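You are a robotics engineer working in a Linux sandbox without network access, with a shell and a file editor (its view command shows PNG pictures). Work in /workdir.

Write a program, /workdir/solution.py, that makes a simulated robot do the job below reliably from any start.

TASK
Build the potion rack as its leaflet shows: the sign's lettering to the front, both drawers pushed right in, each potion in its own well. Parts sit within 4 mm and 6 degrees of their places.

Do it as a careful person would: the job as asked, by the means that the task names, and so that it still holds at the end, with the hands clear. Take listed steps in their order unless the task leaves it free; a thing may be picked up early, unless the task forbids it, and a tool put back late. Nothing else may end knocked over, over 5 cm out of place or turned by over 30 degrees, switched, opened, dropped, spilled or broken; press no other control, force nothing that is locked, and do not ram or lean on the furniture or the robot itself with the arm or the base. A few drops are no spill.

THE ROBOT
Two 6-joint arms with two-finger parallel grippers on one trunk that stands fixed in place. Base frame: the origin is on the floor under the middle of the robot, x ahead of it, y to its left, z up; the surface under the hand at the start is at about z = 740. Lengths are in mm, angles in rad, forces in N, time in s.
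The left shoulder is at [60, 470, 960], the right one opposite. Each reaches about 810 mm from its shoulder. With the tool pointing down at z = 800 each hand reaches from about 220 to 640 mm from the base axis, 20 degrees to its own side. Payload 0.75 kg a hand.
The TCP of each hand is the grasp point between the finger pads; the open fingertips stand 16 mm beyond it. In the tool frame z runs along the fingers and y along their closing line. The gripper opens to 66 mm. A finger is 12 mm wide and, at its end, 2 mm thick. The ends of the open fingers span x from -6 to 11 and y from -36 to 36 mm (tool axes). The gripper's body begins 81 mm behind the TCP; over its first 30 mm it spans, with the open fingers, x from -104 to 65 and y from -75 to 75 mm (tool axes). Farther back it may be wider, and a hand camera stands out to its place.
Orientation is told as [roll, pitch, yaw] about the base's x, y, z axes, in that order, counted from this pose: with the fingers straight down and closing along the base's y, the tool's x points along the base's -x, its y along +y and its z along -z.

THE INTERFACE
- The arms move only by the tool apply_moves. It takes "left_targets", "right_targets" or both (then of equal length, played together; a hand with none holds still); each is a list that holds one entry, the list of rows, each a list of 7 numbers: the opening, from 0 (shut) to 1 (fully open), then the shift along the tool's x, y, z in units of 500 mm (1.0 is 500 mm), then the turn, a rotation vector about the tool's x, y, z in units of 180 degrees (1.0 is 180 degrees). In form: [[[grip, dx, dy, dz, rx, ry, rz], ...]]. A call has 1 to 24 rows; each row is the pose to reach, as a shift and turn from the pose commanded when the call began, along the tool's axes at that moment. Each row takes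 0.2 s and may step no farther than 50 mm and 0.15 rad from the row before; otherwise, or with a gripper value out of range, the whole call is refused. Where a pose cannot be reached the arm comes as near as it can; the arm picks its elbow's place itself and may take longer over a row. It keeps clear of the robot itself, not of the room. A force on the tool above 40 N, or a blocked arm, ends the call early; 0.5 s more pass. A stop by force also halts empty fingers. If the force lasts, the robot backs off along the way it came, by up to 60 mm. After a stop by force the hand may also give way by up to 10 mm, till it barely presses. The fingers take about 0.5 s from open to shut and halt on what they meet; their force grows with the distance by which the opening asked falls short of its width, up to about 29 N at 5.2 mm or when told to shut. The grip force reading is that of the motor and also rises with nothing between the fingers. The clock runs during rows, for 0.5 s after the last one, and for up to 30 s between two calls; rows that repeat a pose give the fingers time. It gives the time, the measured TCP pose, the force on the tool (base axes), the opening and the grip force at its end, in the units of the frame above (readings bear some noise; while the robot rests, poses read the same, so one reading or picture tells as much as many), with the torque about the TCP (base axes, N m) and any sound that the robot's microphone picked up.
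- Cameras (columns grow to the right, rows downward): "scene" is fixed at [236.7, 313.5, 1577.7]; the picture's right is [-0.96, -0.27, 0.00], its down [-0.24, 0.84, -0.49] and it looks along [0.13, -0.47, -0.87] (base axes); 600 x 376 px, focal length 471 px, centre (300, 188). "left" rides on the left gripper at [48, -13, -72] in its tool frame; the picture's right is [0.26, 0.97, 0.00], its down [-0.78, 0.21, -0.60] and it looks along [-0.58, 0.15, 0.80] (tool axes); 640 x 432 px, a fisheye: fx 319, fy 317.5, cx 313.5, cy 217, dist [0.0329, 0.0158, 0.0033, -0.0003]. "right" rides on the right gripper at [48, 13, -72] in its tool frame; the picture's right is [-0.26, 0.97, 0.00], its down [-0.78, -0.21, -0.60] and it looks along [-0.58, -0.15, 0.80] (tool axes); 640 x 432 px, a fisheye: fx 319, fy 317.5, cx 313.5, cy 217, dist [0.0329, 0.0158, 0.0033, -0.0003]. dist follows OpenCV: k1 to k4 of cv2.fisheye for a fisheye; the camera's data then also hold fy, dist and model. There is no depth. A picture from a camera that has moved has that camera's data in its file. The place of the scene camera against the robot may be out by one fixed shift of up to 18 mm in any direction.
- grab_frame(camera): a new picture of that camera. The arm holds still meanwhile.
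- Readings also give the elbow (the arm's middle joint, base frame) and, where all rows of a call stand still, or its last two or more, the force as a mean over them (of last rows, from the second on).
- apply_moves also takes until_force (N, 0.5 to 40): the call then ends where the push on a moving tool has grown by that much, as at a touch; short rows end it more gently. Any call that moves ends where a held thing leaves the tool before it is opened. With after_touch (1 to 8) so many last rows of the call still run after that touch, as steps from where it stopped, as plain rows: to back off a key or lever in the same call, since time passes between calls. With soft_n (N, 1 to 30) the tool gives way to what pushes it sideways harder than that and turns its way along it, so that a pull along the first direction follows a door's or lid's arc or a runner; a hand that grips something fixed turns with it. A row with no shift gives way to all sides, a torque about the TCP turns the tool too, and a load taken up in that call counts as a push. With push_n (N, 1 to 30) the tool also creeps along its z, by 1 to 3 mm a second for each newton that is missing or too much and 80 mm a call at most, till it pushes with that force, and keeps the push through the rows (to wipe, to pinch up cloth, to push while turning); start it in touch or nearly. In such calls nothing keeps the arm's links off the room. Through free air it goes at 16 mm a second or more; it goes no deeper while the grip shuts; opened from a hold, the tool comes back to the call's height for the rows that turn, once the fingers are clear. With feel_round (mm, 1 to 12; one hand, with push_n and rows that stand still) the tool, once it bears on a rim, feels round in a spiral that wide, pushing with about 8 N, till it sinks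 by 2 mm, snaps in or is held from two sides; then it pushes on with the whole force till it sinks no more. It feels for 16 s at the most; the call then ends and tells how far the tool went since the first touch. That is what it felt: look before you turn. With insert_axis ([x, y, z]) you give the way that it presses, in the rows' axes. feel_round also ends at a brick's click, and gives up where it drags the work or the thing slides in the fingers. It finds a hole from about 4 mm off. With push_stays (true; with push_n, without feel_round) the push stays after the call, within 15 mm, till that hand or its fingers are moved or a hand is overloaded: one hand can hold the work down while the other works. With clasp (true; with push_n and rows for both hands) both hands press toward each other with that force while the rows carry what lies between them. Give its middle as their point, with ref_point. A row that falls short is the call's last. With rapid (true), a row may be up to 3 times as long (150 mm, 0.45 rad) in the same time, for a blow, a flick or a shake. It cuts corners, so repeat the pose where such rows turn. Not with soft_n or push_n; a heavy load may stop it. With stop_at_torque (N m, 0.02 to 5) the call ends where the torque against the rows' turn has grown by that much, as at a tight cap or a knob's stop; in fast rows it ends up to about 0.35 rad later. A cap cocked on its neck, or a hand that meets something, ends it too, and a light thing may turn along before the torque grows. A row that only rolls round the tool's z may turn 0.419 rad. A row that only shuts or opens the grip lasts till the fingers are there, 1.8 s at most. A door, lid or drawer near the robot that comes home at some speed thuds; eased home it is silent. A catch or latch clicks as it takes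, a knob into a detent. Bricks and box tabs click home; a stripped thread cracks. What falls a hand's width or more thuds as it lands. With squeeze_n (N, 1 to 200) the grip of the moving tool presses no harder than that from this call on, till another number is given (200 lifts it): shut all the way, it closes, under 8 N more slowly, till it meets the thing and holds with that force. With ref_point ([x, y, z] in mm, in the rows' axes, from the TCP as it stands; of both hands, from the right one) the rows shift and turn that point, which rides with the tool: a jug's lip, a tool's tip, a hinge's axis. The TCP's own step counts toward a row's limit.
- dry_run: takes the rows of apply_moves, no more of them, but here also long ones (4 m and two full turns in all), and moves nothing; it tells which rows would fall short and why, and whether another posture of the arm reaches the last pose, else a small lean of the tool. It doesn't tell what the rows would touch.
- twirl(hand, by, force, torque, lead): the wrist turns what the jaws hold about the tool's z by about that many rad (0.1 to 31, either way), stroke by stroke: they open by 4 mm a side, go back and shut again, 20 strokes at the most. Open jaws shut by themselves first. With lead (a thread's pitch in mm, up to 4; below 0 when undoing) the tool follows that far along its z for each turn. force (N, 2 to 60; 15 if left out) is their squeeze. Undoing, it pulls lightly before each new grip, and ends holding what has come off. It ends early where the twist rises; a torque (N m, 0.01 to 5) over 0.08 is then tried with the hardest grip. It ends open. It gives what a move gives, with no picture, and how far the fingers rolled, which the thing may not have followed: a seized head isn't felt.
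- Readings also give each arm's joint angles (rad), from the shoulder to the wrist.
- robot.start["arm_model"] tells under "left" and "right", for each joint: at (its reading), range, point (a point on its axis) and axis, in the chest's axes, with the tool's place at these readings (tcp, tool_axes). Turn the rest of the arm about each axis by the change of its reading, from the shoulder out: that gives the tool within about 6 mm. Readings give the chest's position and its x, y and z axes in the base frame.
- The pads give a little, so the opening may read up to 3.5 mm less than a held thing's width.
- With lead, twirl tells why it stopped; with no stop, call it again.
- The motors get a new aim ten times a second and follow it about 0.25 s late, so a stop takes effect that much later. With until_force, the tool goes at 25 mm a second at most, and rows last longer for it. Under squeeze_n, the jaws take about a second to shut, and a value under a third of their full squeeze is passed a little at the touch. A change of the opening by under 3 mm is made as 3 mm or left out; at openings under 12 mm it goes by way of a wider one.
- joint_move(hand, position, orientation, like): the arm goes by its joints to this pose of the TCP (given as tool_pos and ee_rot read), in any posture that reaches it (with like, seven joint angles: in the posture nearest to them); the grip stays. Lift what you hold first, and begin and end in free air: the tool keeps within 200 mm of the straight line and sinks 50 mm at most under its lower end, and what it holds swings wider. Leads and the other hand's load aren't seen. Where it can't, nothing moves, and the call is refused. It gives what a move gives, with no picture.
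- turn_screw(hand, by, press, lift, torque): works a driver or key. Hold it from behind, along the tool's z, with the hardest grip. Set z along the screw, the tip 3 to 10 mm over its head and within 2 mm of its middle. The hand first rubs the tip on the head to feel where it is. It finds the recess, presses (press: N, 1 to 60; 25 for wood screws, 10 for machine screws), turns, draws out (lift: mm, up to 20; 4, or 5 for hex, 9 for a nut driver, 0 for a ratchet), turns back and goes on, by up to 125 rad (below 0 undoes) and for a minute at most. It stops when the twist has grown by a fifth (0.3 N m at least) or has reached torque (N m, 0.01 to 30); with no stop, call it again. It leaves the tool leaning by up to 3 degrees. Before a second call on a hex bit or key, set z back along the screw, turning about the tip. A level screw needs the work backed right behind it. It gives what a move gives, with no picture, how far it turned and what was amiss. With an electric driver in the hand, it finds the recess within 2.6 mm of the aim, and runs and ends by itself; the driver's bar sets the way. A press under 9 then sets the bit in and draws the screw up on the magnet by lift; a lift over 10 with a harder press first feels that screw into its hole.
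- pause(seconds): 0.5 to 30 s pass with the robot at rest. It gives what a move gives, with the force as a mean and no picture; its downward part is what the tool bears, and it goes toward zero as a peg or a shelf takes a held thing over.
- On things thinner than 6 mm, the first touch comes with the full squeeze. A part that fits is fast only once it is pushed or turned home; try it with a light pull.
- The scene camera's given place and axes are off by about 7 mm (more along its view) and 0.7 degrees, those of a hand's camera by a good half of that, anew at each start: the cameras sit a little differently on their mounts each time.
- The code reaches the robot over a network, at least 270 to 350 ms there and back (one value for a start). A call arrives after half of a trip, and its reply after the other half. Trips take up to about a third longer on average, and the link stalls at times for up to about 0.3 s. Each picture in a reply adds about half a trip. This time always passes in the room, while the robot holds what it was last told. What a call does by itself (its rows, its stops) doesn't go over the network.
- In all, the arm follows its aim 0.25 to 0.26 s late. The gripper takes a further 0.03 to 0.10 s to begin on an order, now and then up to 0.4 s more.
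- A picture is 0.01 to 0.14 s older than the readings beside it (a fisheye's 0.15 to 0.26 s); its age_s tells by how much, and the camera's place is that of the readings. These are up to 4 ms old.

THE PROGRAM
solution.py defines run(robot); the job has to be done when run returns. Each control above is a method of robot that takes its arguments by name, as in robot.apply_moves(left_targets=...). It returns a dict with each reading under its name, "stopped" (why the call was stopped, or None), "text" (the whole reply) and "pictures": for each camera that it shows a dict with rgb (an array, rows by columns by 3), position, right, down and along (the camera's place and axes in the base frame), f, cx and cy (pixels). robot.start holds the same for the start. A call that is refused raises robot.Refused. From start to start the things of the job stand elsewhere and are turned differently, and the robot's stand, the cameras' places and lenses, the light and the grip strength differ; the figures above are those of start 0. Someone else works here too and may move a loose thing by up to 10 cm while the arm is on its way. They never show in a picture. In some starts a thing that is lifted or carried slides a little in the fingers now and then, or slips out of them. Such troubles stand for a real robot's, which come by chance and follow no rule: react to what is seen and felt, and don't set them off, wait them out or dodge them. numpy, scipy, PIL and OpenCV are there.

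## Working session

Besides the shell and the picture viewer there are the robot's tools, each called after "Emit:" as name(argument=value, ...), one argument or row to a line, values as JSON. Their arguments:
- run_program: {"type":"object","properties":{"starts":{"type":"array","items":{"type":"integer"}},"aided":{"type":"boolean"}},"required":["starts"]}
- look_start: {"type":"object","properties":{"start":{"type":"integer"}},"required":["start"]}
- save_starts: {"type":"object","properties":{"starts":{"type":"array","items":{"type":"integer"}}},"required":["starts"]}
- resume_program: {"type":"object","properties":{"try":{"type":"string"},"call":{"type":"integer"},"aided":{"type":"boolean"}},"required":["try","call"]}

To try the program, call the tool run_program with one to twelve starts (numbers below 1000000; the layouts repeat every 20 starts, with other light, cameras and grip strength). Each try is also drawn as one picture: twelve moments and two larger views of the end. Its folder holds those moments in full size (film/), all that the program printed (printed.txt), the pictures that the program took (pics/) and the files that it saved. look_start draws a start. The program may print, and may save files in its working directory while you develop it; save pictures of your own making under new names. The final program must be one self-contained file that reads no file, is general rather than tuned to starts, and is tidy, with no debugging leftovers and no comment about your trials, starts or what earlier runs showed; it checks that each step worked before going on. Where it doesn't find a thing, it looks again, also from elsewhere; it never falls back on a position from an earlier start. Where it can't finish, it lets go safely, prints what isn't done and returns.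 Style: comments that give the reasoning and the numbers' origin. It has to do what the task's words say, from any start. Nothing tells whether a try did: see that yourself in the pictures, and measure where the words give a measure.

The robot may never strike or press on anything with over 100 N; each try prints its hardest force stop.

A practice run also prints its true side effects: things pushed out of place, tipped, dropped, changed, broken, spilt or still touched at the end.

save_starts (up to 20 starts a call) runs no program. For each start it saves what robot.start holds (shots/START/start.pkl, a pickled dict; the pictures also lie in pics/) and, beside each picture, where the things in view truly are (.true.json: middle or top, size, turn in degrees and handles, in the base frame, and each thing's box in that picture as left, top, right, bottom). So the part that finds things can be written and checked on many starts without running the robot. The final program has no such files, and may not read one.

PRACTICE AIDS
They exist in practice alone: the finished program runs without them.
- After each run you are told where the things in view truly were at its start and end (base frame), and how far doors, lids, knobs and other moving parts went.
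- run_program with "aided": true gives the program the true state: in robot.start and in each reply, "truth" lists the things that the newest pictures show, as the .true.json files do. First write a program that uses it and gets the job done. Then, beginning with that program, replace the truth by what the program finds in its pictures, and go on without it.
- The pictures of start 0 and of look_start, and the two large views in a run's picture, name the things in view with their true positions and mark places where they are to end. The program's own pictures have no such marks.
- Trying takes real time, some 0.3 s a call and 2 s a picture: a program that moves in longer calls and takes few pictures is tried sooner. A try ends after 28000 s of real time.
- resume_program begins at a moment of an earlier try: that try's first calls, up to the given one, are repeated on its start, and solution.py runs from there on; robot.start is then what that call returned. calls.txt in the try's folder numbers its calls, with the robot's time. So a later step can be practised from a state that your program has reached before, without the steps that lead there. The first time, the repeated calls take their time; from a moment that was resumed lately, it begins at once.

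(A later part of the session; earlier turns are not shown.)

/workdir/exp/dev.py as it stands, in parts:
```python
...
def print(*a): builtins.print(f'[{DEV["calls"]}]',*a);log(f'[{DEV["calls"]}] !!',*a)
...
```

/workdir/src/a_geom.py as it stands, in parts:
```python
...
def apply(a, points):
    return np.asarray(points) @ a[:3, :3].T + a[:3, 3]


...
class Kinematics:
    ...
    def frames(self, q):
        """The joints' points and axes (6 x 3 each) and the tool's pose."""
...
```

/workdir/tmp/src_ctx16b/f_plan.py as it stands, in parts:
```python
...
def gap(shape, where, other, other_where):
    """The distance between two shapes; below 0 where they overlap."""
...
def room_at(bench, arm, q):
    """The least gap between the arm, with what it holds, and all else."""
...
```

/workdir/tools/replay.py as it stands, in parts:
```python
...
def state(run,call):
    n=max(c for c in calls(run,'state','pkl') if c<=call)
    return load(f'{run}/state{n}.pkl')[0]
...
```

```bash
cd /workdir && cat src/e_bench.py; cat exp/dev.py | head -150
```

```text
from d_arm import *

# ----------------------------------------------------------------------------
# What stands on the bench, and looking at it
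# ----------------------------------------------------------------------------

SHAPES = {"side": Shape(side_solids()), "divider": Shape(divider_solids()), "tread": Shape(tread_solids()),
          "sign": Shape(sign_solids()), "drawer": Shape(drawer_solids()), "plinth": Shape(plinth_solids()),
          "board": Shape(*board_solids()), "surroundings": Shape([], surroundings_solids()),
          "ground": Shape([], ground_solids()), "stand": Shape([], stand_solids()),
          "unexplored": Shape([], unexplored_solids()), "leaflet": Shape([], leaflet_solids(450)),
          "leaflet's range": Shape([], leaflet_solids(960)),
          **{name: Shape(potion_solids(name), spacing=2.2) for name in COLOURS if "potion" in name}}
BOARD_LEVEL = 749.0  # the task gives the bench as 740 high; the board and the mat under it add 9 mm
THERE = 0.45  # a part that is where it seems matches a larger share of its edge points than this
UNSWUNG = 0.62  # seen edge on, a plate that has swung round in the fingers still matches half of them
# In the order of the search: what is found no longer misleads it, so the most striking parts come first.
KIT = ("red potion", "yellow potion", "green potion", "blue potion", "drawer", "drawer", "side", "side", "divider",
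       "sign", "tread", "tread")


class Part(Body):
    """A part of the kit. drift is how far it may stray between two looks, as a covariance."""

    def __init__(self, name):
        super().__init__(name, np.eye(4), SHAPES[name])
        self.kind = name.split()[-1]
        self.drift = self.place = self.origin = None
        self.support, self.doubtful, self.unswung = (0, 0.0), False, UNSWUNG
        self.failures = collections.Counter()  # by arm and grasp, and by arm and way
        self.drags = []  # its middle before each one, the shift that was meant, and how far round there that is futile

    def lay(self, where, mm, degrees):
        """It lies on something level, so its height and tilt are known best."""
        level = inv(where) @ shift(*apply(where, self.shape.middle))
        self.put(where, None, spread((mm, mm, mm / 3), (degrees / 3, degrees / 3, degrees), level))
        self.drift = spread((0.25, 0.25, 0.05), (0.1, 0.1, 0.25), level)

    def relabel(self, twin):
        """Takes as its frame another one in which it looks the same."""
        self.local, effect = self.local @ twin, twist_map(inv(twin))
        self.origin = None if self.origin is None else self.origin @ twin
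        self.doubt, self.drift = effect @ self.doubt @ effect.T, effect @ self.drift @ effect.T

    def keep_to_place(self):
        """A part that has been built in can only be within its play; that makes it a landmark, too."""
        home, play = self.place.plinth.pose @ self.place.local, self.place.play
        stray = np.clip(to_twist(inv(home) @ self.pose), -play, play)
        self.put(home @ from_twist(stray), None, np.diag(play / 2.5) ** 2)

    def leave_place(self):
        if self.place:
            self.place.part = self.place = None

    def attach(self, hand, tool, pinch):
        """Between flat pads it turns easily, slides seldom, and can hardly tilt."""
        self.local, self.parent, self.unswung = inv(tool), hand, UNSWUNG
        self.doubt = spread((1, 0.5, 0.7), (1.5, 2.5, 1.5), tool @ shift(*pinch))
        self.drift = spread((0.3, 0.2, 0.15), (0.4, 3, 0.4), tool @ shift(*pinch))


class Bench:
    def __init__(self, robot):
        self.robot = robot
        self.arms = [Arm(robot, "left"), Arm(robot, "right")]
        self.casts, self.last_view, self.vain_efforts = {}, None, 0
        self.astray = False  # whether the hands' bearings on the rack are in doubt
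        # The plinth is the anchor: all other poses, the hands' too, are measured against it.
        # Until it has been seen, it only marks the middle of the arms' reach.
        self.plinth = Body("plinth", shift(480, 0, BOARD_LEVEL), SHAPES["plinth"])
        self.board = Body("board", np.eye(4), SHAPES["board"], self.plinth)
        self.surroundings = Body("surroundings", np.eye(4), SHAPES["surroundings"], self.plinth)
        self.unexplored = Body("unexplored", np.eye(4), SHAPES["unexplored"], self.plinth)
        # The leaflet's foot is 15 to 100 mm behind the board. It is only measured if a part has fallen near it.
        self.leaflet = Body("leaflet", shift(140, 0, -9), SHAPES["leaflet's range"], self.plinth)
        self.parts, self.missing = [], [Part(name) for name in KIT]

    def other(self, arm):
        return self.arms[1 - self.arms.index(arm)]

    def obstacles(self, but=None):
        """A missing part may still be where it was last seen."""
        unsure = {self.unexplored if part.drift is None else part for part in self.missing}
        return [body for body in [*self.things, *unsure, self.surroundings, self.leaflet, self.stand] if body is not but]

    @property
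    def stand(self):
        left, right = (arm.kinematics.shoulder + arm.error.state[12:15] for arm in self.arms)
        return Body("stand", pose((left + right) / 2, rot(EZ * (right - left)[0] / (left - right)[1])), SHAPES["stand"])

    @property
    def things(self):
        return [self.board, self.plinth, *self.parts]

    @property
    def landmarks(self):
        return [self.board, self.plinth, *(part for part in self.parts if part.place)]

    @property
    def bodies(self):
        return self.things + [body for arm in self.arms for body in arm.bodies]

    def fit_mount(self, arm, picture):
        """Fits the camera's place on the hand to the fingers' outlines. Gives the share of them that match, and it.

        It is up to 14 mm out along its view, and a crease can pass for an outline, so the fit begins all along that.
        """
        given, tries = arm.camera.local, []
        for along in np.linspace(-13, 13, 27):
            arm.camera.local, arm.camera.doubt = given @ shift(z=along), spread((2.8, 2.8, 2), 0.3)
            fit = Fit([View(picture, arm.camera)], arm.fingers, arm.fingers).run()
            tries.append((fit.support(*arm.fingers)[1], arm.camera.local))
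        arm.camera.local, arm.camera.doubt = given, None
        return best_rated(tries)

    def calibrate_camera(self, arm, picture):
        """True outlines match by 0.97 or more, creases by up to 0.94. If dark things lie behind the fingers, they
        are moved across the picture for another try. Gives the picture of the hand as it stands in the end."""
        tries = [self.fit_mount(arm, picture)]
        for opening in 52, 38:
            if best_rated(tries)[0] < 0.955:
                arm.grip(opening)
                picture = self.picture(arm)
                tries.append(self.fit_mount(arm, picture))
        arm.camera.local = best_rated(tries)[1]
        return picture

    def picture(self, arm):
        return self.robot.grab_frame(camera=arm.name)["pictures"][arm.name]

    def view(self, arm, picture=None):
        return View(picture or self.picture(arm), arm.camera, self.casts.get(arm, np.zeros(3)))

    def fit(self, arm, view):
        """Fits the hand, the board (loose by 1 mm against the plinth) and all parts to a picture of that hand."""
        self.board.local, self.board.doubt = np.eye(4), spread((0.7, 0.7, 0), (0, 0, 0.3))
        arm.hand.local, arm.hand.doubt = arm.error.true_pose(arm.q), arm.error.doubt_at(arm.q)
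        fit = Fit([view], self.bodies, self.things).run(balance=True)
        arm.hand.doubt = None
        return fit

    def keep(self, arm, fit):
        arm.error.learn(arm.q, arm.hand.local, fit.doubt_of(arm.hand))
        self.casts[arm] = fit.views[0].cast
        for part in self.parts:
            part.doubt = fit.doubt_of(part) + part.drift
            if part.place:
                part.keep_to_place()

    def look(self, arm, part=None, picture=None):
        """Takes a picture, learns from it, and marks the parts that should show in it and don't.

        The given part is the one that matters now; it is also sought a little way from where it was.
        """
        view = self.view(arm, picture)
        fit = self.fit(arm, view)
        count, share = fit.support(*self.landmarks)
        if count >= 15 and share < 0.7:
            fit.restore(fit.priors)
            arm.error.unsettle(arm.q)
            fit = max(fit, self.fit(arm, view), key=lambda one: one.support(*self.landmarks)[1])
            fit.restore(fit.results)
        if part and fit.misses(part, 0.75):
            fit = self._seek_near(arm, view, fit, part)
        self.astray = part is not None and count >= 30 and fit.support(*self.landmarks)[1] < 0.35
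        if self.astray:
            fit.restore(fit.priors)
        else:
            self.keep(arm, fit)
        for other in self.parts:
            if other is part:
                may_swing = part is arm.held and part.kind != "potion"
                part.doubtful, part.support = fit.misses(part, part.unswung if may_swing else THERE), fit.support(part)
            elif not (other.parent or self.astray) and fit.misses(other, *((0.15, 60) if other.place else (0.3, 25))):
                other.doubtful = True
        to_camera = twist_map(inv(arm.camera.local))
        self.last_view = view.freeze(arm.fingers, to_camera @ fit.doubt_of(arm.hand) @ to_camera.T + spread(0.7, 0.1))
        return self.last_view

    def _seek_near(self, arm, view, fit, part):
        """Tries poses up to a centimetre off, and gives the fit anew if one is clearly better."""
        if part.parent is arm.hand:
            slack = spread((3, 0, 3), 0, inv(part.local))  # only along the pads
        else:
            slack = spread(3, 3, shift(*part.shape.middle))
        doubt, wider = part.doubt, 6 * part.drift + slack
        part.local = fit.priors[fit.unknowns.index(part)]
        count, share = refit(part, [view], self.bodies, wider, wider, 4)
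        found = part.local
        part.doubt = doubt
        fit.restore(fit.results)
        if share < max(fit.support(part)[1] + 0.15, 0.6) or merit(count, share) < max(merit(*fit.support(part)), 0) + 4:
            return fit
        part.local, part.doubt = found, part.drift + slack / 9
        return self.fit(arm, view)

    def in_vain(self, reason):
        """Searches and last resorts draw at random, so one that comes to nothing is worth a few more goes."""
        self.vain_efforts += 1
        raise (Mishap if self.vain_efforts < 4 else Stuck)(reason)

    def lose(self, part):
        self.parts.remove(part)
        self.missing.append(part)
        part.doubtful = False
        part.leave_place()

    def regain(self, part):
        self.missing.remove(part)
        self.parts.append(part)
import pickle, time, traceback, builtins, sys, os
np.set_printoptions(precision=1,suppress=True,linewidth=200)
LOG=open('log.txt','w')
def log(*a): builtins.print(*a,file=LOG,flush=True)
def print(*a): builtins.print(f'[{DEV["calls"]}]',*a);log(f'[{DEV["calls"]}] !!',*a)
def P(x,y,z,r=0,p=0,w=0): return shift(x,y,z)@turn(EZ,w)@turn(EY,p)@turn(EX,r)@pose(axes=FINGERS_DOWN)
def tw(T): t=to_twist(T);return np.r_[t[:3],t[3:]/DEG]
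def overlay(view,edges,scale=1.5):
    im=cv2.resize(np.clip(view.rgb[...,::-1],0,255).astype('u1'),None,fx=scale,fy=scale,interpolation=cv2.INTER_CUBIC)
    if edges is not None and len(edges.owner):
        off=edges.offsets();pl,w,_=edges.match(off,0.8)
        for p,ww in zip(edges.pixels+off[:,None]*edges.across,w):
            cv2.circle(im,tuple(((p+.5)*scale*16-8).astype(int)),16,(255,255,0) if ww>0.45 else (255,0,255),-1,cv2.LINE_AA,4)
    return im[::-1,::-1].copy() if view.bend is not None else im
CAP=1500
DEV=dict(t0=time.time(),n=0,calls=0,truth=None,fit=None,P=None,seen={})
KIND={'stepped side':'side','drawer divider':'divider','bottle tread':'tread','herb drawer':'drawer','potions sign':'sign'}
def truthpose(t): return shift(t['centre'][0],t['centre'][1],t['foot_top_z'][0])@turn(EZ,t['yaw']+90)
def _truth(T):
    DEV['truth']=T
    for t in T:
        if t['name']=='potion rack plinth': DEV['P']=truthpose(t)
class Spy:
    def __init__(s,robot): s.robot=robot;s.start=robot.start;s.Refused=robot.Refused;_truth(robot.start.get('truth') or [])
    def __getattr__(s,name):
        def call(**k):
            try: r=getattr(s.robot,name)(**k)
            except s.Refused as e: print('REFUSED',name,e);raise
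            DEV['calls']+=1;DEV['reply']=r
            if DEV['calls']>CAP or time.time()-DEV['t0']>2400: raise RuntimeError('CAP')
            if r.get('truth'): _truth(r['truth'])
            if 'out of reach' in r.get('text',''): log('   SHORT',[l for l in r['text'].split('\n') if 'out of reach' in l])
            if r.get('stopped'): log('   STOPPED',DEV['calls'],r['stopped'])
            for l in r.get('text','').split('\n'):
                if 'sound' in l.lower() or 'heard' in l.lower(): log('   SOUND',DEV['calls'],l)
            return r
        return call
def after(cls,name,fn):
    old=getattr(cls,name)
    def new(self,*a,**k):
        r=old(self,*a,**k);fn(self,r,*a,**k);return r
    setattr(cls,name,new)
def announce(name,fn):
    old=globals()[name]
    def new(*a,**k):
        log(f'[{DEV["calls"]}] {name}',fn(*a,**k));return old(*a,**k)
    globals()[name]=new
def _note(self,r,reply):
    self.force=np.array(reply[self.name+'_wrist_force'])
    q=np.delete(reply[self.name+'_joint angles'],2)
    if np.abs(q-self.q).max()>0.05: print('POSTURE DIFFERS',q.tolist(),self.q.round(3).tolist())
after(Arm,'note',_note)
_keep=Bench.keep
def keep(self,arm,fit):
    DEV['fit']=fit
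    for e in fit.edges: cv2.imwrite(f'fit{DEV["calls"]:04d}.jpg',overlay(e.view,e),[cv2.IMWRITE_JPEG_QUALITY,85])
    DEV['before']=arm.error.true_pose(arm.q);DEV['raw']={p:p.pose for p in self.parts};_keep(self,arm,fit)
Bench.keep=keep
def terr(b,part):
    T=[t for t in DEV['truth'] or [] if KIND.get(t['name'],t['name'])==part.name]
    if not T or DEV['P'] is None: return ''
    c=apply(DEV['P']@inv(b.plinth.pose)@part.pose,part.shape.middle);t=min(T,key=lambda t:np.linalg.norm(t['centre']-c));return f' err{c-t["centre"]}'
def _look(self,ok,arm,part=None,picture=None):
    f=DEV['fit'];S=lambda *p:'%d,%.2f'%f.support(*p)
    s=f'   look{DEV["calls"]} {arm.name[0]} marks={S(*self.landmarks)} hand{tw(inv(DEV["before"])@arm.hand.pose)}'
    if part:
        s+=f' {part.name}={S(part)}'
        if part.parent is arm.hand: s+=f' w={arm.width} slid{np.array(apart(arm.grasp.tool,inv(part.local)))}'
        s+=f' at{tw(inv(self.plinth.pose)@part.pose)}'+terr(self,part)
    log(s,*[f'{p.name}:{S(p)}' for p in self.parts if p is not part and f.misses(p,0.5,15)],*['DOUBT:'+p.name for p in self.parts if p.doubtful])
after(Bench,'look',_look)
after(Seating,'lean',lambda self,r,*a,**k:log(f'      lean{DEV["calls"]} cmd{self.command} now{self.displacement} F{self.arm.force} depth {self.depth(self.displacement):.1f}'))
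after(Seating,'run',lambda self,r:(log if r else print)('    seating',self.place.title,'->',r,self.displacement))
_sweep=Seating.sweep
def sweep(self,*a): log('    sweep',a,self.displacement);return _sweep(self,*a)
Seating.sweep=sweep
def desc(h,where=None):
    g=h.grasp;s=f"{h.arm.name[0].upper()} {h.flaw:.1f} p{g.pinch.round()}"
    if where is not None:
        T=where@h.twin@g.tool;s+=f" z{(T[:3,2]*10).round()} cam{(T[:3,0]*10).round()} str{h.arm.kinematics.stretch(T):.0f}"
    return s.replace('. ',' ').replace('.]',']').replace('  ',' ')
announce('pick_up',lambda b,p,h:f'{p.name} {desc(h,p.pose)}')
announce('seat',lambda b,p,h,pl:f'{pl.title} {desc(h,pl.pose)} pivot{h.way.pivot} entry{h.way.entry}')
announce('hand_over',lambda b,p,g,t,m:f'{p.name} {m[:3,3]} {desc(t,m)}')
announce('put_down',lambda b,a,s:tw(s))
announce('push_drawer',lambda b,d,pl:pl.title)
announce('find_missing',lambda b,v=():[p.name for p in b.missing])
announce('settle_in',lambda p,pl:f'{pl.title} {tw(inv(pl.plinth.pose@pl.local)@p.pose)}')
announce('awkward_pickup',lambda b,p,*a:p.name)
announce('drag_clear',lambda b,p:p.name)
announce('lay_aside',lambda b,a:a.held.name)
announce('inspect',lambda b,pl:'')
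announce('find_in_hand',lambda b,a:a.held.name)
_refit=refit
def refit(part,views,bodies,doubt,strays,count):
    t=time.time();a=part.pose;r=_refit(part,views,bodies,doubt,strays,count)
    if count>4: log(f'   refit {part.name} {len(views)} views %d,%.2f moved{tw(inv(a)@part.pose)}{terr(DEV["bench"],part)} {time.time()-t:.0f}s'%r)
    return r
after(Bench,'view',lambda self,r,*a,**k:DEV.update(bench=self))
_seek=seek
def seek(b,s,p,*a):
    t=time.time();r=_seek(b,s,p,*a);log(f'   seek {p.name} {a} {r} {tw(inv(b.plinth.pose)@p.pose) if r else ""}{terr(b,p) if r else ""} {time.time()-t:.0f}s');return r
seek.__name__='seek'
_sits=sits
def sits(p,pl,**k):
    r=_sits(p,pl,**k);o=tw(inv(pl.plinth.pose@pl.local)@p.pose)
    if np.abs(o[:3]).max()<15: log('   sits',pl.title,r,o)
    return r
after(Fit,'run',lambda self,r,**k:DEV.update(last=self))
class Pk(pickle.Pickler):
    def persistent_id(s,o):
        if isinstance(o,(Spy,View)): return ('robot',0)
        if isinstance(o,Shape):
            for k,v in {**SHAPES,**FINGER_SHAPES}.items():
                if v is o: return ('shape',k)
    def reducer_override(s,o):
        if isinstance(o,type) and o.__module__==Bench.__module__ and o.__name__ in globals(): return eval,('__import__("builtins").CLASSES["%s"]'%o.__name__,)
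        return NotImplemented
builtins.CLASSES=globals()
def checkpoint(b):
    with open(f'state{DEV["calls"]}.pkl','wb') as f: Pk(f).dump((b,DEV['calls'],DEV['P']))
def restore(robot,path):
    class Up(pickle.Unpickler):
        def persistent_load(s,p): return robot if p[0]=='robot' else {**SHAPES,**FINGER_SHAPES}[p[1]]
    b,DEV['calls'],DEV['P']=Up(open(path,'rb')).load()
    b.astray=getattr(b,'astray',False);b.vain_efforts=0
    steps=leaflet_steps(b.plinth);places={p.title:p for s in steps for p in s}
    for p in b.parts:
        if p.place: p.place=places[p.place.title];p.place.part=p
    return b,steps
_stock=take_stock
def take_stock(b):
    if DEV.get('ck')!=DEV['calls']: checkpoint(b);DEV['ck']=DEV['calls'];log('== checkpoint',DEV['calls'])
    return _stock(b)
RESUME=None
_run=run
def run(robot):
    global Bench,leaflet_steps,find_rack,find_missing
    t0=time.time();robot=Spy(robot)
    try:
        if RESUME:
            b,steps=restore(robot,RESUME);fm=find_missing
            find_rack=lambda b:'skip';find_missing=lambda b,v=():None if v=='skip' else fm(b,v)
            HOOK(b,steps) if 'HOOK' in globals() else None
            try: build(b,steps)
            except (Stuck,Mishap) as e: print('giving up',e)
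            withdraw(b)
        else: _run(robot)
    except Exception as e: print('CAP' if str(e)=='CAP' else traceback.format_exc()[-900:])
    print('real %.0f s'%(time.time()-t0))
```

```bash
cd /workdir && grep -n "" runs/059_start548/log.txt | sed -n '85,152p' | cut -c1-200; cat src/h_places.py
```

```text
85:      lean115 cmd[ 0.4 -0.1 -0.  -0.2 -0.  -0.1] now[ 0.7 -0.1 -0.  -0.3 -0.1 -0.1] F[-2.1 -1.1  2.6] depth 14.0
86:    seating right side -> True [ 0.7 -0.1 -0.  -0.3 -0.1 -0.1]
87:   look118 r marks=192,0.99 hand[ 0.5 -0.6 -0.1  0.1  0.  -0. ] side=93,0.94 at[  6.  -66.    5.9   0.1   0.2  -0.1] err[ 0.3 -1.1 -0.1]
88:== checkpoint 118
89:   look121 r marks=365,0.96 hand[-1.  -0.1 -0.2  0.3 -0.   0. ]
90:   refit side 2 views 261,0.96 moved[ 0.1 -0.   0.1  0.  -0.   0. ] err[ 0.2 -1.1  0. ] 1s
91:   sits right side True [ 0.1 -0.1  0.   0.   0.1 -0.2]
92:[121] settle_in right side [ 0.1 -0.1  0.   0.   0.1 -0.2]
93:== checkpoint 121
94:[121] pick_up divider R 0.6 p[-24  0 34] z[ 7 0 -7] cam[7 0 7] str586
95:   look124 r marks=127,0.98 hand[-1.9  0.5  0.9  1.  -0.4 -0.1] divider=39,0.96 at[ 60.9 148.7  -0.3   0.    0.2 180. ] err[-0.1 -0.2  0.2]
96:   look128 r marks=73,1.00 hand[-0.3 -0.5 -0.1  0.1 -0.   0. ] divider=49,0.95 at[  60.9  148.6   -0.3    0.    -0.3 -180. ] err[-0.1 -0.3  0.2]
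97:   look136 r marks=88,1.00 hand[-0.2 -0.4 -0.   0.   0.  -0. ] divider=59,0.97 w=7.0 slid[0.5 0.8] at[ 61.1 147.8  31.3  -1.5   0.1  -0.1] err[ 0.1 -0.6 -0.2]
98:[136] seat divider R 3.7 p[-24  0 34] z[ 7 0 -7] cam[7 0 7] str420 pivot[-22.   0.   0.] entry[  4.   -1.8  14.   -3.  -12.5   0. ]
99:   look140 r marks=223,0.99 hand[ 0.   0.9  1.7  0.9 -0.4  0.1] divider=64,0.98 w=7.0 slid[0.4 0.8] at[ -9.   -2.8  40.7  -2.6 -11.8   0.7] err[-0.  -0.7 -1.4]
100:   look142 r marks=223,0.99 hand[-0.   0.   0.1 -0.   0.1 -0. ] divider=65,0.95 w=7.0 slid[0.5 0.8] at[ -9.3   0.6  30.9  -2.7 -12.6  -0.1] err[ 0.4 -0.3 -1.2]
101:      lean147 cmd[  4.   -1.8  14.   -3.  -12.5   0. ] now[  5.1  -0.5  11.8  -2.8 -12.6  -0.1] F[-0.5 -0.3  1. ] depth 2.2
102:    sweep (array([0., 1., 0.]), 3, np.float64(4.19723565662197)) [  5.1  -0.5  11.8  -2.8 -12.6  -0.1]
103:      lean148 cmd[  4.    0.2  11.8  -3.  -12.5   0. ] now[  4.6  -0.3  10.   -2.9 -12.6   0. ] F[-1.2 -0.8  2.6] depth 4.0
104:      lean149 cmd[  4.    2.2  10.   -3.  -12.5   0. ] now[  5.    0.2   6.7  -3.  -12.5   0. ] F[-2.3 -2.6  2.3] depth 7.3
105:      lean150 cmd[  4.    2.2   6.7  -3.  -12.5   0. ] now[  4.9   0.    4.   -3.  -12.4  -0.2] F[-1.9 -3.   2.7] depth 10.0
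106:   look151 r marks=193,0.98 hand[ 0.  -0.  -0.3 -0.   0.   0. ] divider=56,0.93 w=7.0 slid[0.7 0.9] at[ -8.8  -0.1  14.7  -3.2 -12.4  -0.2] err[ 1.   0.2 -1.4]
107:      lean152 cmd[  3.3  -0.2   8.4  -3.2 -12.4  -0.2] now[  4.   -0.5   8.8  -2.9 -12.5  -0.7] F[ 2.1  2.1 -3. ] depth 5.2
108:      lean153 cmd[  1.8  -0.2   8.4  -3.2 -12.4  -0.2] now[  3.3  -0.    9.1  -3.  -12.6  -0.3] F[ 1.8  3.5 -2.6] depth 4.9
109:      lean154 cmd[  0.3  -0.2   8.4  -3.2 -12.4  -0.2] now[  1.6  -0.4   9.   -3.  -12.6  -0.4] F[ 3.5  3.5 -2.8] depth 5.0
110:      lean155 cmd[ -1.2  -0.2   8.4  -3.2 -12.4  -0.2] now[  1.3  -0.4   9.4  -2.9 -12.6  -0.4] F[ 5.5  2.8 -4.2] depth 4.6
111:      lean156 cmd[-1.2 -0.2  8.4  0.   0.   0. ] now[ 0.4  0.3  9.5  0.5 -0.4 -0.2] F[ 0.6 -1.4 -2.2] depth 4.5
112:      lean157 cmd[-1.2 -0.2  8.4  0.   0.   0. ] now[ 0.4  0.7  7.4  0.5 -0.1 -0.1] F[-1.5 -0.3  2.9] depth 6.6
113:      lean158 cmd[0.  0.  3.4 0.  0.  0. ] now[-0.1  0.4  0.5  0.3  0.1  0.2] F[-2.1 -1.2  1.2] depth 13.5
114:      lean159 cmd[0. 0. 0. 0. 0. 0.] now[ 0.5  0.8 -0.9  0.4  0.1  0.2] F[-1.  -4.4  5.2] depth 14.9
115:   look160 r marks=150,0.98 hand[ 0.3  0.5  0.3  0.1 -0.2 -0.1] divider=46,0.89 w=7.0 slid[1.  1.4] at[-11.8   0.4   4.9   0.4  -0.4   0.3] err[ 1.   0.2 -1.6]
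116:      lean161 cmd[ 1.2  0.3 -1.2  0.4 -0.4  0.3] now[ 2.3  1.4 -1.3  0.7 -0.7 -0. ] F[-6.3 -3.9  4.1] depth 15.3
117:    seating divider -> True [ 2.3  1.4 -1.3  0.7 -0.7 -0. ]
118:   look164 r marks=245,0.98 hand[-0.5  1.2 -0.6  0.2  0.1  0.1] divider=58,0.99 at[-12.8   0.1   5.9  -0.2   0.6  -0. ] err[ 0.5  0.2 -0.6]
119:== checkpoint 164
120:   look166 r marks=441,0.96 hand[ 1.2 -0.2 -0.2  0.4  0.   0.1]
121:   refit divider 2 views 122,0.98 moved[ 0.7  0.  -0.4 -0.1 -0.3 -0.1] err[ 1.1  0.2 -0.9] 0s
122:   sits divider True [ 1.1  0.1 -0.4 -0.2  0.1 -0.1]
123:[166] settle_in divider [ 1.1  0.1 -0.4 -0.2  0.1 -0.1]
124:== checkpoint 166
125:[166] pick_up tread R 2.2 p[ 0 20 9] z[ 1 4 -9] cam[-1 -9 -4] str583
126:   look168 r marks=18,0.94 hand[ 0.5  0.9 -0.3  0.3  0.   0.1] tread=80,0.84 at[-161.1  232.     0.2   -0.    -0.1  171.3] err[-0.1  1.   0.2]
127:   look172 r marks=16,1.00 hand[-0.   0.2  0.1  0.  -0.  -0. ] tread=81,0.76 at[-161.1  231.9    0.2    0.1   -0.2  171.3] err[-0.1  0.9  0.2]
128:   look178 r marks=1,1.00 hand[ 0.2  0.   0.  -0.   0.  -0. ] tread=89,0.64 w=41.5 slid[0.7 0.4] at[-161.4  232.6   35.4    0.2    0.2   -8.8] err[0.7 0.6 0.4]
129:[178] seat lower tread R 1.8 p[ 0 20 9] z[-0 4 -9] cam[ 0 -9 -4] str491 pivot[0. 0. 0.] entry[-2.  -1.3 12.6  0.  -7.   0. ]
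130:   look181 r marks=71,0.97 hand[-0.2  0.5 -1.1  0.2 -0.1  0.1] tread=74,0.86 w=41.5 slid[0.7 0.5] at[-31.5  -0.6  88.9   0.3  -7.   -0. ] err[-0.4 -0.6  0.9]
131:   look183 r marks=103,0.99 hand[ 0.2  0.1  0.   0.1 -0.  -0.1] tread=68,0.96 w=41.5 slid[0.7 0.5] at[-30.9  -2.6  72.5  -0.1  -7.1  -0.2] err[-0.7 -0.5  0.5]
132:      lean187 cmd[-2.  -1.3 12.6  0.  -7.   0. ] now[-3.1 -0.6 12.2  0.2 -6.9 -0.1] F[ 0.4 -0.5 10. ] depth 0.4
133:    sweep (array([0., 1., 0.]), 4.3235294117647065, np.float64(4.0)) [-3.1 -0.6 12.2  0.2 -6.9 -0.1]
134:      lean188 cmd[-2.   0.7 12.2  0.  -7.   0. ] now[-3.1 -0.6 12.2  0.1 -7.  -0.1] F[-1.8 -1.1  9.2] depth 0.4
135:      lean189 cmd[-2.   2.7 12.2  0.  -7.   0. ] now[-3.2  0.7 12.2 -0.1 -7.1 -0.2] F[-2.6 -3.6  8.4] depth 0.4
136:      lean190 cmd[-2.   4.7 12.2  0.  -7.   0. ] now[-2.8  1.4 12.5 -0.1 -7.1 -0.2] F[-2.1 -2.2  8. ] depth 0.1
137:      lean191 cmd[-2.   6.7 12.2  0.  -7.   0. ] now[-2.6  3.2 12.2 -0.1 -7.2 -0.3] F[-4.3 -5.1  9.8] depth 0.4
138:      lean192 cmd[-2.   8.7 12.2  0.  -7.   0. ] now[-3.   2.7  6.5 -0.6 -6.8 -0.5] F[-0.3 -2.3  2.9] depth 6.1
139:    sweep (array([1., 0., 0.]), 1.5, np.float64(4.0)) [-3.   2.7  6.5 -0.6 -6.8 -0.5]
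140:      lean193 cmd[-2.   5.6  6.5  0.  -7.   0. ] now[-2.9  3.5  6.1 -0.3 -6.8 -0.3] F[-0.1 -1.6  8.7] depth 6.5
141:   look194 r marks=104,0.78 hand[ 0.1 -0.3 -0.4 -0.  -0.   0. ] tread=68,0.96 w=41.4 slid[1.4 3.4] at[-31.4   3.2  63.9  -4.1  -6.8  -0.3] err[-0.2 -1.3  0.8] side:30,0.28
142:      lean195 cmd[-2.   5.6  6.5  0.  -2.5  0. ] now[-2.8  3.1  5.2 -0.1 -2.6 -0.6] F[-2.5 -4.3  6.9] depth 7.4
143:      lean196 cmd[ 0.   0.   1.2  0.  -2.5  0. ] now[-2.4  3.3  4.8  0.4 -2.3 -0.4] F[-3.4 -1.5 12.2] depth 7.8
144:   look197 r marks=105,0.77 hand[-0.1 -0.3 -0.5  0.  -0.   0. ] tread=73,0.87 w=41.5 slid[2.5 8.7] at[-31.    4.1  63.3  -4.9  -2.3  -0.5] err[-0.3 -1.3  0.3] side:32,0.28
145:      lean198 cmd[ 2.   0.   3.3  1.5 -2.5  0. ] now[-1.5  3.   3.7  1.6 -1.9  0. ] F[-1.1 -0.2 11.6] depth 8.9
146:      lean199 cmd[ 2.   0.   1.2  1.5 -2.5  0. ] now[-1.1  3.   3.6  1.7 -2.   0. ] F[-1.4 -0.8 12.2] depth 9.0
147:      lean200 cmd[-2.   0.   1.2 -1.5 -2.5  0. ] now[-1.   0.9  3.8 -0.9 -2.5 -0.8] F[ 0.6  0.5 15.2] depth 8.8
148:      lean201 cmd[ 0.   0.   1.2  0.  -2.5  0. ] now[-0.6  1.9  3.2  0.2 -2.3 -0.6] F[-0.2  0.3 11. ] depth 9.4
149:      lean202 cmd[ 0.   2.   1.2  0.  -1.   0. ] now[-0.4  1.7  2.8  0.3 -1.1 -0.5] F[-2.7 -2.7 11.7] depth 9.8
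150:      lean203 cmd[ 0.  -2.   1.2  0.  -4.   0. ] now[-0.1  0.8  2.6  0.5 -3.6 -0.4] F[ 2.7  2.9 13.8] depth 10.0
151:      lean204 cmd[ 0.   0.   1.2  0.  -2.5  0. ] now[-0.5  0.1  2.6  0.4 -2.6 -0.6] F[-1.4 -1.1  9.7] depth 10.0
152:   look205 r marks=96,0.97 hand[ 0.2  0.1 -0.2 -0.1 -0.1 -0. ] tread=74,0.99 w=41.5 slid[ 4.6 14.5] at[-29.7   0.4  63.   -5.2  -0.6  -0.4] err[-0.8 -0.9  1. ]
from g_route import *

# ----------------------------------------------------------------------------
# The places in the rack and the ways into them
# ----------------------------------------------------------------------------


class Way:
    """How a part is felt into an opening with 0.4 mm of play a side, by a hand that is steady to 1 mm.

    The part comes in tilted and a little aside, so that one corner is sure to dip into the opening. Dragged
    under a light push, that corner meets the opening's wall just as the rest of the part is free to drop in.
    A displacement is the pivot's shift from its place (mm) and the part's turn (degrees, a rotation vector).
    entry is the displacement at the first touch, and end the one at which the fingers let go. Each sweep
    is a direction, the shift to be reached along it, and the depth that ends it sooner. swing is the
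    direction of one more sweep that is made without the push.
    """

    def __init__(self, pivot, entry, sweeps, end=(0, 0, 0, 0, 0, 0), inward=-EZ, swing=None):
        self.pivot, self.entry, self.end = (np.array(vector, float) for vector in (pivot, entry, end))
        self.sweeps, self.inward, self.swing = sweeps, inward, swing
        self.steps = [self.displaced(displacement) for displacement in (self.before(20), self.entry, self.end)]

    def before(self, mm):
        return self.entry - np.concatenate([self.inward * mm, np.zeros(3)])

    def displaced(self, displacement):
        return pose(self.pivot + displacement[:3], rot(displacement[3:] * DEG)) @ shift(*-self.pivot)

    def displacement(self, displaced):
        return np.concatenate([apply(displaced, self.pivot) - self.pivot, rotvec(displaced[:3, :3]) / DEG])

    def flaw(self, arm, pinch):
        """Pressing on a corner twists the part in the fingers the more, the farther off to the side they hold it.
        A drag toward the arm's shoulder turns that joint's friction round, and the light push gets heavy."""
        outward = unit(EX + arm.kinematics.hand_sign * EY)
        heavy = np.mean([1 - direction @ outward for direction, *_ in self.sweeps])
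        return (np.linalg.norm(np.cross(pinch - self.pivot, self.inward)) / 40) ** 2 + heavy


def plate_ways(front, back):
    """One end of the tab dips into the slot, is drawn across it, and then along it to the slot's end.

    The other end is 9.5 mm higher, which keeps it off the rim meanwhile: there it would stick.
    """
    tilt = np.arcsin(9.5 / (back - front)) / DEG
    return [Way((x, 0, 0), (-4 * end, -1.8 * side, 14, -3 * side, tilt * end, 0), [(side * EY, 3, 4)], swing=end * EX)
            for x, end in ((front, -1), (back, 1)) for side in (-1, 1)]


def tread_ways(height):
    """The front edge is low. The sides lean by 3.3 degrees in their slots before the holes slide on the pegs."""
    return [Way((0, 0, 0), (-2, -1.3 * side, 12.6, 0, -7, 0), [(side * EY, 1.5 + height / 17, 4), (EX, 1.5, 4)],
                (0, 0, 1.2, 0, -2.5, 0)) for side in (-1, 1)]


def sign_ways():
    """First its notches drop over the forks' back prongs. Then it is drawn forward, into the forks:
    under a drag the other way the rack would tip."""
    return [Way((-3, 0, 0), (3.5, -2.5 * side, 19.5, 0, -10, 0), [(side * EY, 2.5 + 164 / 17, 4), (-EX, 2.5, 11)])
            for side in (-1, 1)]


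def drawer_ways():
    """One back corner leads. 40 mm short of home the drawer stands firmly, and the fingers are still outside."""
    return [Way((42.5, 28.5 * side, 0), (-68, -2.2 * side, 2.5, 0, 0, -6 * side), [(side * EY, 2.5, 5)],
                (-42, 0, 1, 0, 0, 0), EX) for side in (-1, 1)]


def potion_ways():
    return [Way(11 * toward, (*(-2.2 * toward[:2]), 7, *(7 * np.cross(EZ, toward))), [(toward, 2.5, 4)])
            for toward in (unit(EX + EY), unit(EX - EY))]


# How far each kind of part can be from its place while it sits in it: mm along and degrees about x, y and z.
PLAYS = {"side": (0.4, 0.4, 0.1, 3.5, 0.3, 0.7), "divider": (0.4, 0.4, 0.1, 3.5, 0.3, 1),
         "tread": (0.8, 5, 0.5, 0.4, 1, 0.7), "sign": (1.2, 8, 0.5, 0.4, 4, 0.8),
         "drawer": (0.8, 1, 0.2, 0.3, 0.3, 1.5), "potion": (1.5, 3, 0.5, 2, 2, 0.1)}


class Place:
    """Where a part belongs, in the plinth's frame, and the places of the parts that it sits on."""

    def __init__(self, plinth, title, at, ways, supports=()):
        self.plinth, self.title, self.local, self.ways, self.supports = plinth, title, shift(*at), ways, supports
        self.name = title if "potion" in title else title.split()[-1]
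        self.play, self.part = np.multiply(PLAYS[title.split()[-1]], (1, 1, 1, DEG, DEG, DEG)), None

    @property
    def pose(self):
        """The place follows the parts under it within their play."""
        plinth, strays = self.plinth.pose, []
        for support in self.supports:
            if support.part:
                shape = support.part.shape
                nearest = np.clip((inv(support.local) @ self.local)[:3, 3], shape.low, shape.high)
                strays.append(apply(inv(plinth) @ support.part.pose, nearest) - apply(support.local, nearest))
        return plinth @ shift(*np.mean(strays or [np.zeros(3)], axis=0)) @ self.local


def leaflet_steps(plinth):
    """The leaflet's steps 2 to 9 (the plinth of step 1 lies ready); left and right are as seen from the front."""
    def both(titles, x, y, z, ways, supports=()):
        return [Place(plinth, title, (x, y * side, z), ways, supports) for title, side in zip(titles, (1, -1))]

    sides = both(("left side", "right side"), 6, SIDE_Y, 6, plate_ways(-36, 34))
    lower = Place(plinth, "lower tread", (-29, 0, 56), tread_ways(48), sides)
    upper = Place(plinth, "upper tread", (15, 0, 98), tread_ways(90), sides)
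    return [sides,
            [Place(plinth, "divider", (-13, 0, 6), plate_ways(-22, 22))],
            [lower],
            [upper],
            [Place(plinth, "sign", (50, 0, 150), sign_ways(), sides)],
            both(("left drawer", "right drawer"), -19.5, 33, PLINTH_TOP, drawer_ways()),
            both(("blue potion", "green potion"), 15, WELL_Y, 98 + WELL_FLOOR, potion_ways(), [upper]),
            both(("red potion", "yellow potion"), -29, WELL_Y, 56 + WELL_FLOOR, potion_ways(), [lower])]
```

```bash
cd /workdir && cat tools/replay.py | head -40; grep -n "def palm_solids" -A22 src/b_shapes.py; grep -n "def frames" -B2 -A14 src/a_geom.py; grep -l "meet the other" runs/*/log.txt | head -20; grep -c "meet the other" $(grep -l "meet the other" runs/*/log.txt)
```

```text
"""Offline access to a dev run: state(run, call) -> bench at the last checkpoint; pic(run, call) -> (arm name, picture)."""
from off import *
import builtins,re,sys
builtins.CLASSES=globals()
def calls(run,pre,ext): return sorted(int(re.search(pre+r'(\d+)',f).group(1)) for f in glob.glob(f'{run}/{pre}*.{ext}'))
def load(path,robot=None):
    class Up(pickle.Unpickler):
        def persistent_load(s,p): return robot if p[0]=='robot' else {**SHAPES,**FINGER_SHAPES}[p[1]]
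    return Up(open(path,'rb')).load()
def state(run,call):
    n=max(c for c in calls(run,'state','pkl') if c<=call)
    return load(f'{run}/state{n}.pkl')[0]
def pic(run,call):
    fs=sorted((f for f in glob.glob(run+'/pics/*.png') if '/000_' not in f),key=lambda f:int(f.split('/')[-1].split('_')[0]));k=[int(l.split()[0]) for l in open(run+'/calls.txt') if 'grab_frame' in l].index(call)
    p=json.load(open(fs[k][:-3]+'json'));p['rgb']=cv2.imread(fs[k])[...,::-1].copy()
    return ('left' if 'left' in os.path.basename(fs[k]) else 'right'),p
def draw(view,edges=None,scale=1.5,flip=True):
    im=cv2.resize(np.clip(view.rgb[...,::-1],0,255).astype('u1'),None,fx=scale,fy=scale,interpolation=cv2.INTER_CUBIC)
    if edges is not None and len(edges.owner):
        off=edges.offsets();pl,w,_=edges.match(off,0.8)
        for p,ww in zip(edges.pixels+off[:,None]*edges.across,w):
            cv2.circle(im,tuple(((p+.5)*scale*16-8).astype(int)),16 if scale<2.5 else 28,(255,255,0) if ww>0.45 else (255,0,255),-1,cv2.LINE_AA,4)
    return im[::-1,::-1].copy() if flip else im
def grid(ims,cols,path):
    ims=list(ims);H=max(i.shape[0] for i in ims);W=max(i.shape[1] for i in ims)
    ims=[np.pad(i,((0,H-i.shape[0]),(0,W-i.shape[1]),(0,0))) for i in ims]
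    while len(ims)%cols: ims.append(ims[0]*0)
    cv2.imwrite(path,np.vstack([np.hstack(ims[i:i+cols]) for i in range(0,len(ims),cols)]))
249:def palm_solids(hand_sign):
250-    """Crossbar, wrist, the large camera block and the small camera, in the tool's frame."""
251-    return [box((-36, 26), (-75, 75), (-112, -81), "black"),
252-            box((-36, 32), (-30, 30), (-225, -112), "black"),
253-            box((-106, -36), (-34, 34), (-138, -86), "black"),
254-            box((26, 66), about(13 * hand_sign, 26), (-98, -70), "black")]
120-        self.limits = np.delete(np.array(model["range"]), 2, axis=0)  # the third joint is a dummy
121-
122:    def frames(self, q):
123-        """The joints' points and axes (6 x 3 each) and the tool's pose."""
124-        sign = self.hand_sign
125-        waist = rot(EZ * sign * q[0])
126-        elbow = self.shoulder + waist @ rot(EY * (q[1] + UPPER_ARM_KINK)) @ EZ * UPPER_ARM
127-        forearm = waist @ rot(EY * (q[1] + q[2]))
128-        wrist = elbow + forearm[:, 2] * FOREARM
129-        rolled = forearm @ rot(EZ * sign * q[3])
130-        tool = rolled @ rot(EY * q[4]) @ rot(EZ * sign * q[5])
131-        points = np.array([self.shoulder, self.shoulder, elbow, wrist, wrist, wrist])
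132-        axes = np.array([EZ * sign, waist[:, 1], waist[:, 1], forearm[:, 2] * sign, rolled[:, 1], tool[:, 2] * sign])
133-        return points, axes, pose(wrist + tool[:, 2] * HAND, tool)
134-
135-    def tool(self, q):
136-        return self.frames(q)[2]
runs/038_start326/log.txt
runs/059_start548/log.txt
runs/038_start326/log.txt:1
runs/059_start548/log.txt:41
```

```bash
cd /workdir && grep -n "def plan_meeting\|def meetings\|def plan_route\|def hand_overs\|other" src/g_route.py | head -30; grep -h "SHORT" runs/0[3-5]*/log.txt | sed 's/[0-9.]\+/N/g' | sort | uniq -c | sort -rn | head
```

```text
12:# The turns that put a part on each of its six sides. One that has fallen among others may rest on any of them.
187:    other = unit(np.cross(across, np.roll(given[:3, 1], 1) + 0.1 * given[:3, 0]))
188:    centred = inv(pose((given[:3, 3] + taken[:3, 3]) / 2, np.column_stack([other, across, np.cross(other, across)])))
221:    """The next moves for a part: its first hold, then straight to its seat, to the other hand or to a spot."""
255:    """Improves on the best route by passing the part to the other hand. That counts as a larger flaw than a spot."""
275:    """The last resort: the other hand takes the part anyhow, so long as a route leads on from there."""
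292:def plan_route(bench, part, place):
     36    SHORT ['left hand out of reach, approached as far as the arm can: row N (row N: the arm would meet the other arm; short by N mm and N rad)']
     21    SHORT ["left hand out of reach, approached as far as the arm can: row N (row N: the arm would meet the robot's body; short by N mm and N rad)"]
      6    SHORT ['right hand out of reach, approached as far as the arm can: row N (row N: the arm would meet the other arm; short by N mm and N rad)']
```

```bash
cd /workdir && grep -n -B8 -A8 "meet the other" runs/038_start326/log.txt | cut -c1-200; cat > tmp/arms.py <<'E'
from replay import *
np.set_printoptions(precision=1,suppress=True,linewidth=200)
def segd(a,b,c,d):
    return np.linalg.norm(np.linspace(a,b,30)[:,None]-np.linspace(c,d,30),axis=2).min()
import sys
for run,cs in (('runs/059_start548',(243,244,250,259,272)),):
  for c in cs:
    b=state(run,c)
    L,R=b.arms
    pts={}
    for a in b.arms:
        p,_,t=a.kinematics.frames(a.q)
        pts[a.name]=dict(up=(p[0],p[2]),fore=(p[2],p[3]),hand=(p[3],apply(t,(0,0,-81))),fing=(apply(t,(0,0,-81)),t[:3,3]))
        if c==cs[0]: print(a.name,p[2],p[3],t[:3,3],t[:3,2],t[:3,0])
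    print(c,'room',room_at(b,L,L.q),room_at(b,R,R.q),'handgap',gap(L.hand.shape,L.hand.pose,R.hand.shape,R.hand.pose))
    print('  ',{k+'-'+m:int(segd(*u,*v)) for k,u in pts['left'].items() for m,v in pts['right'].items() if segd(*u,*v)<220})
E
./py tmp/arms.py
```

```text
226-   refit drawer 2 views 194,0.96 moved[-46.9  -1.2  -3.5  -1.9  92.9  -0.7] err[-0.3 -0.2 -2.2] 7s
227-[316] find_missing ['red potion']
228-   look320 l marks=235,0.86 hand[-0.4 -1.3 -1.   0.  -0.8  0.2]
229-   look323 l marks=919,0.92 hand[-0.9  1.2 -0.5 -0.4 -0.4  0.1]
230-   seek red potion (True, 170) True [ -99.6 -248.     0.1    0.2    0.2   12.1] err[ 0.5 -1.1  0.1] 6s
231-   look325 l marks=100,0.96 hand[-0.5  0.9 -0.2 -0.4 -0.   0.1]
232-   seek red potion (True, 35) True [ -99.7 -248.1    0.1   -0.3    0.2 -136.6] err[ 0.4 -1.2  0.1] 12s
233-[325] hand_over drawer [406.9  47.5 874.3] L 0.0 p[ 6 0 21] z[-2 -9 -4] cam[ 4 -5 8] str452
234:   SHORT ['right hand out of reach, approached as far as the arm can: row 9 (row 9: the arm would meet the other arm; short by 5.0 mm and 0.0 rad)']
235-[328] !! the right arm doesn't reach
236-== checkpoint 328
237-   look332 r marks=472,0.91 hand[-1.3 -0.  -0.1  0.1  0.1  0.3] drawer=105,0.97 w=56.4 slid[ 6.8 26.5] at[ -83.1 -138.3  232.5  -39.8   74.2   99.2] err[-0.2  0.8  1.8]
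238-[332] hand_over drawer [398.8 -71.4 891. ] L 0.0 p[ 6 0 21] z[ 0 -10 -0] cam[ 9 -0 3] str468
239-   look337 r marks=384,0.71 hand[-0.3 -0.7  0.  -0.1  0.   0.2] drawer=76,0.00 w=56.7 slid[0.1 0.7] at[ -93.2 -111.6  150.1   25.6   85.1  102.8] err[-4.7 18.  -2.4] side:16,0.00 DOUBT:drawer
240-[337] !! the drawer isn't where it was
241-== checkpoint 337
242-   look341 r marks=383,0.69 hand[ 0.7 -0.2  0.1  0.  -0.1 -0.1] drawer=75,0.04 w=55.6 slid[0.2 1.8] at[-109.9 -116.6  162.8   24.9   85.7  101.4] err[-7.3 18.  -2.9] side:18,0.00 DOUBT:drawer
left [ 172.7  217.2 1090.4] [ 292.6  -52.1 1035. ] [ 420.3 -156.6  922.3] [ 0.6 -0.5 -0.6] [ 0.2 -0.6  0.8]
right [ 217.9 -352.3 1194.3] [ 433.2 -191.7 1060.8] [ 471.  -119.3  878.4] [ 0.2  0.4 -0.9] [ 0.  -0.9 -0.4]
243 room -16.121356027392544 -16.08492667565021 handgap -8.852951261933992
   {'fore-fore': 199, 'fore-hand': 194, 'fore-fing': 206, 'hand-fore': 137, 'hand-hand': 93, 'hand-fing': 95, 'fing-fore': 133, 'fing-hand': 47, 'fing-fing': 43}
244 room -4.301466534870926 -4.301466534870869 handgap -4.301466534870926
   {'fore-fore': 214, 'fore-hand': 202, 'fore-fing': 206, 'hand-fore': 179, 'hand-hand': 119, 'hand-fing': 118, 'fing-fore': 179, 'fing-hand': 102, 'fing-fing': 87}
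250 room -2.4527756257101174 -2.452775625710075 handgap -2.4527756257101174
   {'fore-fore': 215, 'fore-hand': 203, 'fore-fing': 207, 'hand-fore': 181, 'hand-hand': 121, 'hand-fing': 120, 'fing-fore': 181, 'fing-hand': 105, 'fing-fing': 89}
259 room -2.5930810441946193 -2.593081044194534 handgap -2.5930810441946193
   {'fore-fore': 216, 'fore-hand': 203, 'fore-fing': 207, 'hand-fore': 183, 'hand-hand': 122, 'hand-fing': 121, 'fing-fore': 183, 'fing-hand': 107, 'fing-fing': 91}
272 room -2.8525065925987008 -2.8525065925986155 handgap -2.8525065925987008
   {'fore-fore': 218, 'fore-hand': 204, 'fore-fing': 208, 'hand-fore': 185, 'hand-hand': 123, 'hand-fing': 122, 'fing-fore': 185, 'fing-hand': 109, 'fing-fing': 92}
```

```bash
cd /workdir && grep -n "def side_solids" -A22 src/b_shapes.py; grep -n "def tread_solids" -A14 src/b_shapes.py; ./py tools/mont.py tmp/m.png 2 0.75 0 runs/059_start548/fit0183.jpg runs/059_start548/fit0194.jpg runs/059_start548/fit0205.jpg runs/059_start548/fit0208.jpg
```

```text
147:def side_solids():
148-    """The tab, two steps and the post, then the treads' two pegs and the prongs of the sign's fork."""
149-    outline = (((-36, 34), (0, 14)), ((-56, -12), (14, 50)), ((-12, 32), (14, 92)), ((32, 56), (14, 152)),
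150-               ((-42, -28), (50, 62)), ((2, 16), (92, 104)), ((32, 40.6), (152, 164)), ((47.4, 56), (152, 164)))
151-    return [box(x, about(0, PLATE), z, "green") for x, z in outline]
152-
153-
154-def divider_solids():
155-    return [box((-22, 22), about(0, PLATE), (0, 14), "green"), box((-35, 35), about(0, PLATE), (14, 49), "green")]
156-
157-
158-def tread_solids():
159-    top, bottom = (14, 14 + PATCH), (-PATCH, 0)
160-    return [box((-21, 21), (-83, 83), (0, 14), "wood"),
161-            *(box(about(0, 14 + PLAY), about(y, PLATE + PLAY), z, "hole")
162-              for y in (-SIDE_Y, SIDE_Y) for z in (top, bottom)),
163-            *(lathe([(11.8, z) for z in top], "well", (0, y), 12) for y in (-WELL_Y, WELL_Y))]
164-
165-
166-def sign_solids():
167-    """The top is half an ellipse. Two notches straddle the sides' posts."""
168-    angles = np.linspace(0, np.pi, 11)
169-    outline = [(88, 8), *zip(88 * np.cos(angles), 25.5 + 14.5 * np.sin(angles)), (-88, 8)]
158:def tread_solids():
159-    top, bottom = (14, 14 + PATCH), (-PATCH, 0)
160-    return [box((-21, 21), (-83, 83), (0, 14), "wood"),
161-            *(box(about(0, 14 + PLAY), about(y, PLATE + PLAY), z, "hole")
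162-              for y in (-SIDE_Y, SIDE_Y) for z in (top, bottom)),
163-            *(lathe([(11.8, z) for z in top], "well", (0, y), 12) for y in (-WELL_Y, WELL_Y))]
164-
165-
166-def sign_solids():
167-    """The top is half an ellipse. Two notches straddle the sides' posts."""
168-    angles = np.linspace(0, np.pi, 11)
169-    outline = [(88, 8), *zip(88 * np.cos(angles), 25.5 + 14.5 * np.sin(angles)), (-88, 8)]
170-    notch = about(SIDE_Y, PLATE + PLAY)
171-    return [([(-3, y, z) for y, z in outline], [(3, y, z) for y, z in outline], "sign"),
172-            *(box((-3, 3), y, (0, 8), "sign") for y in ((-88, -notch[1]), (-notch[0], notch[0]), (notch[1], 88))),
```

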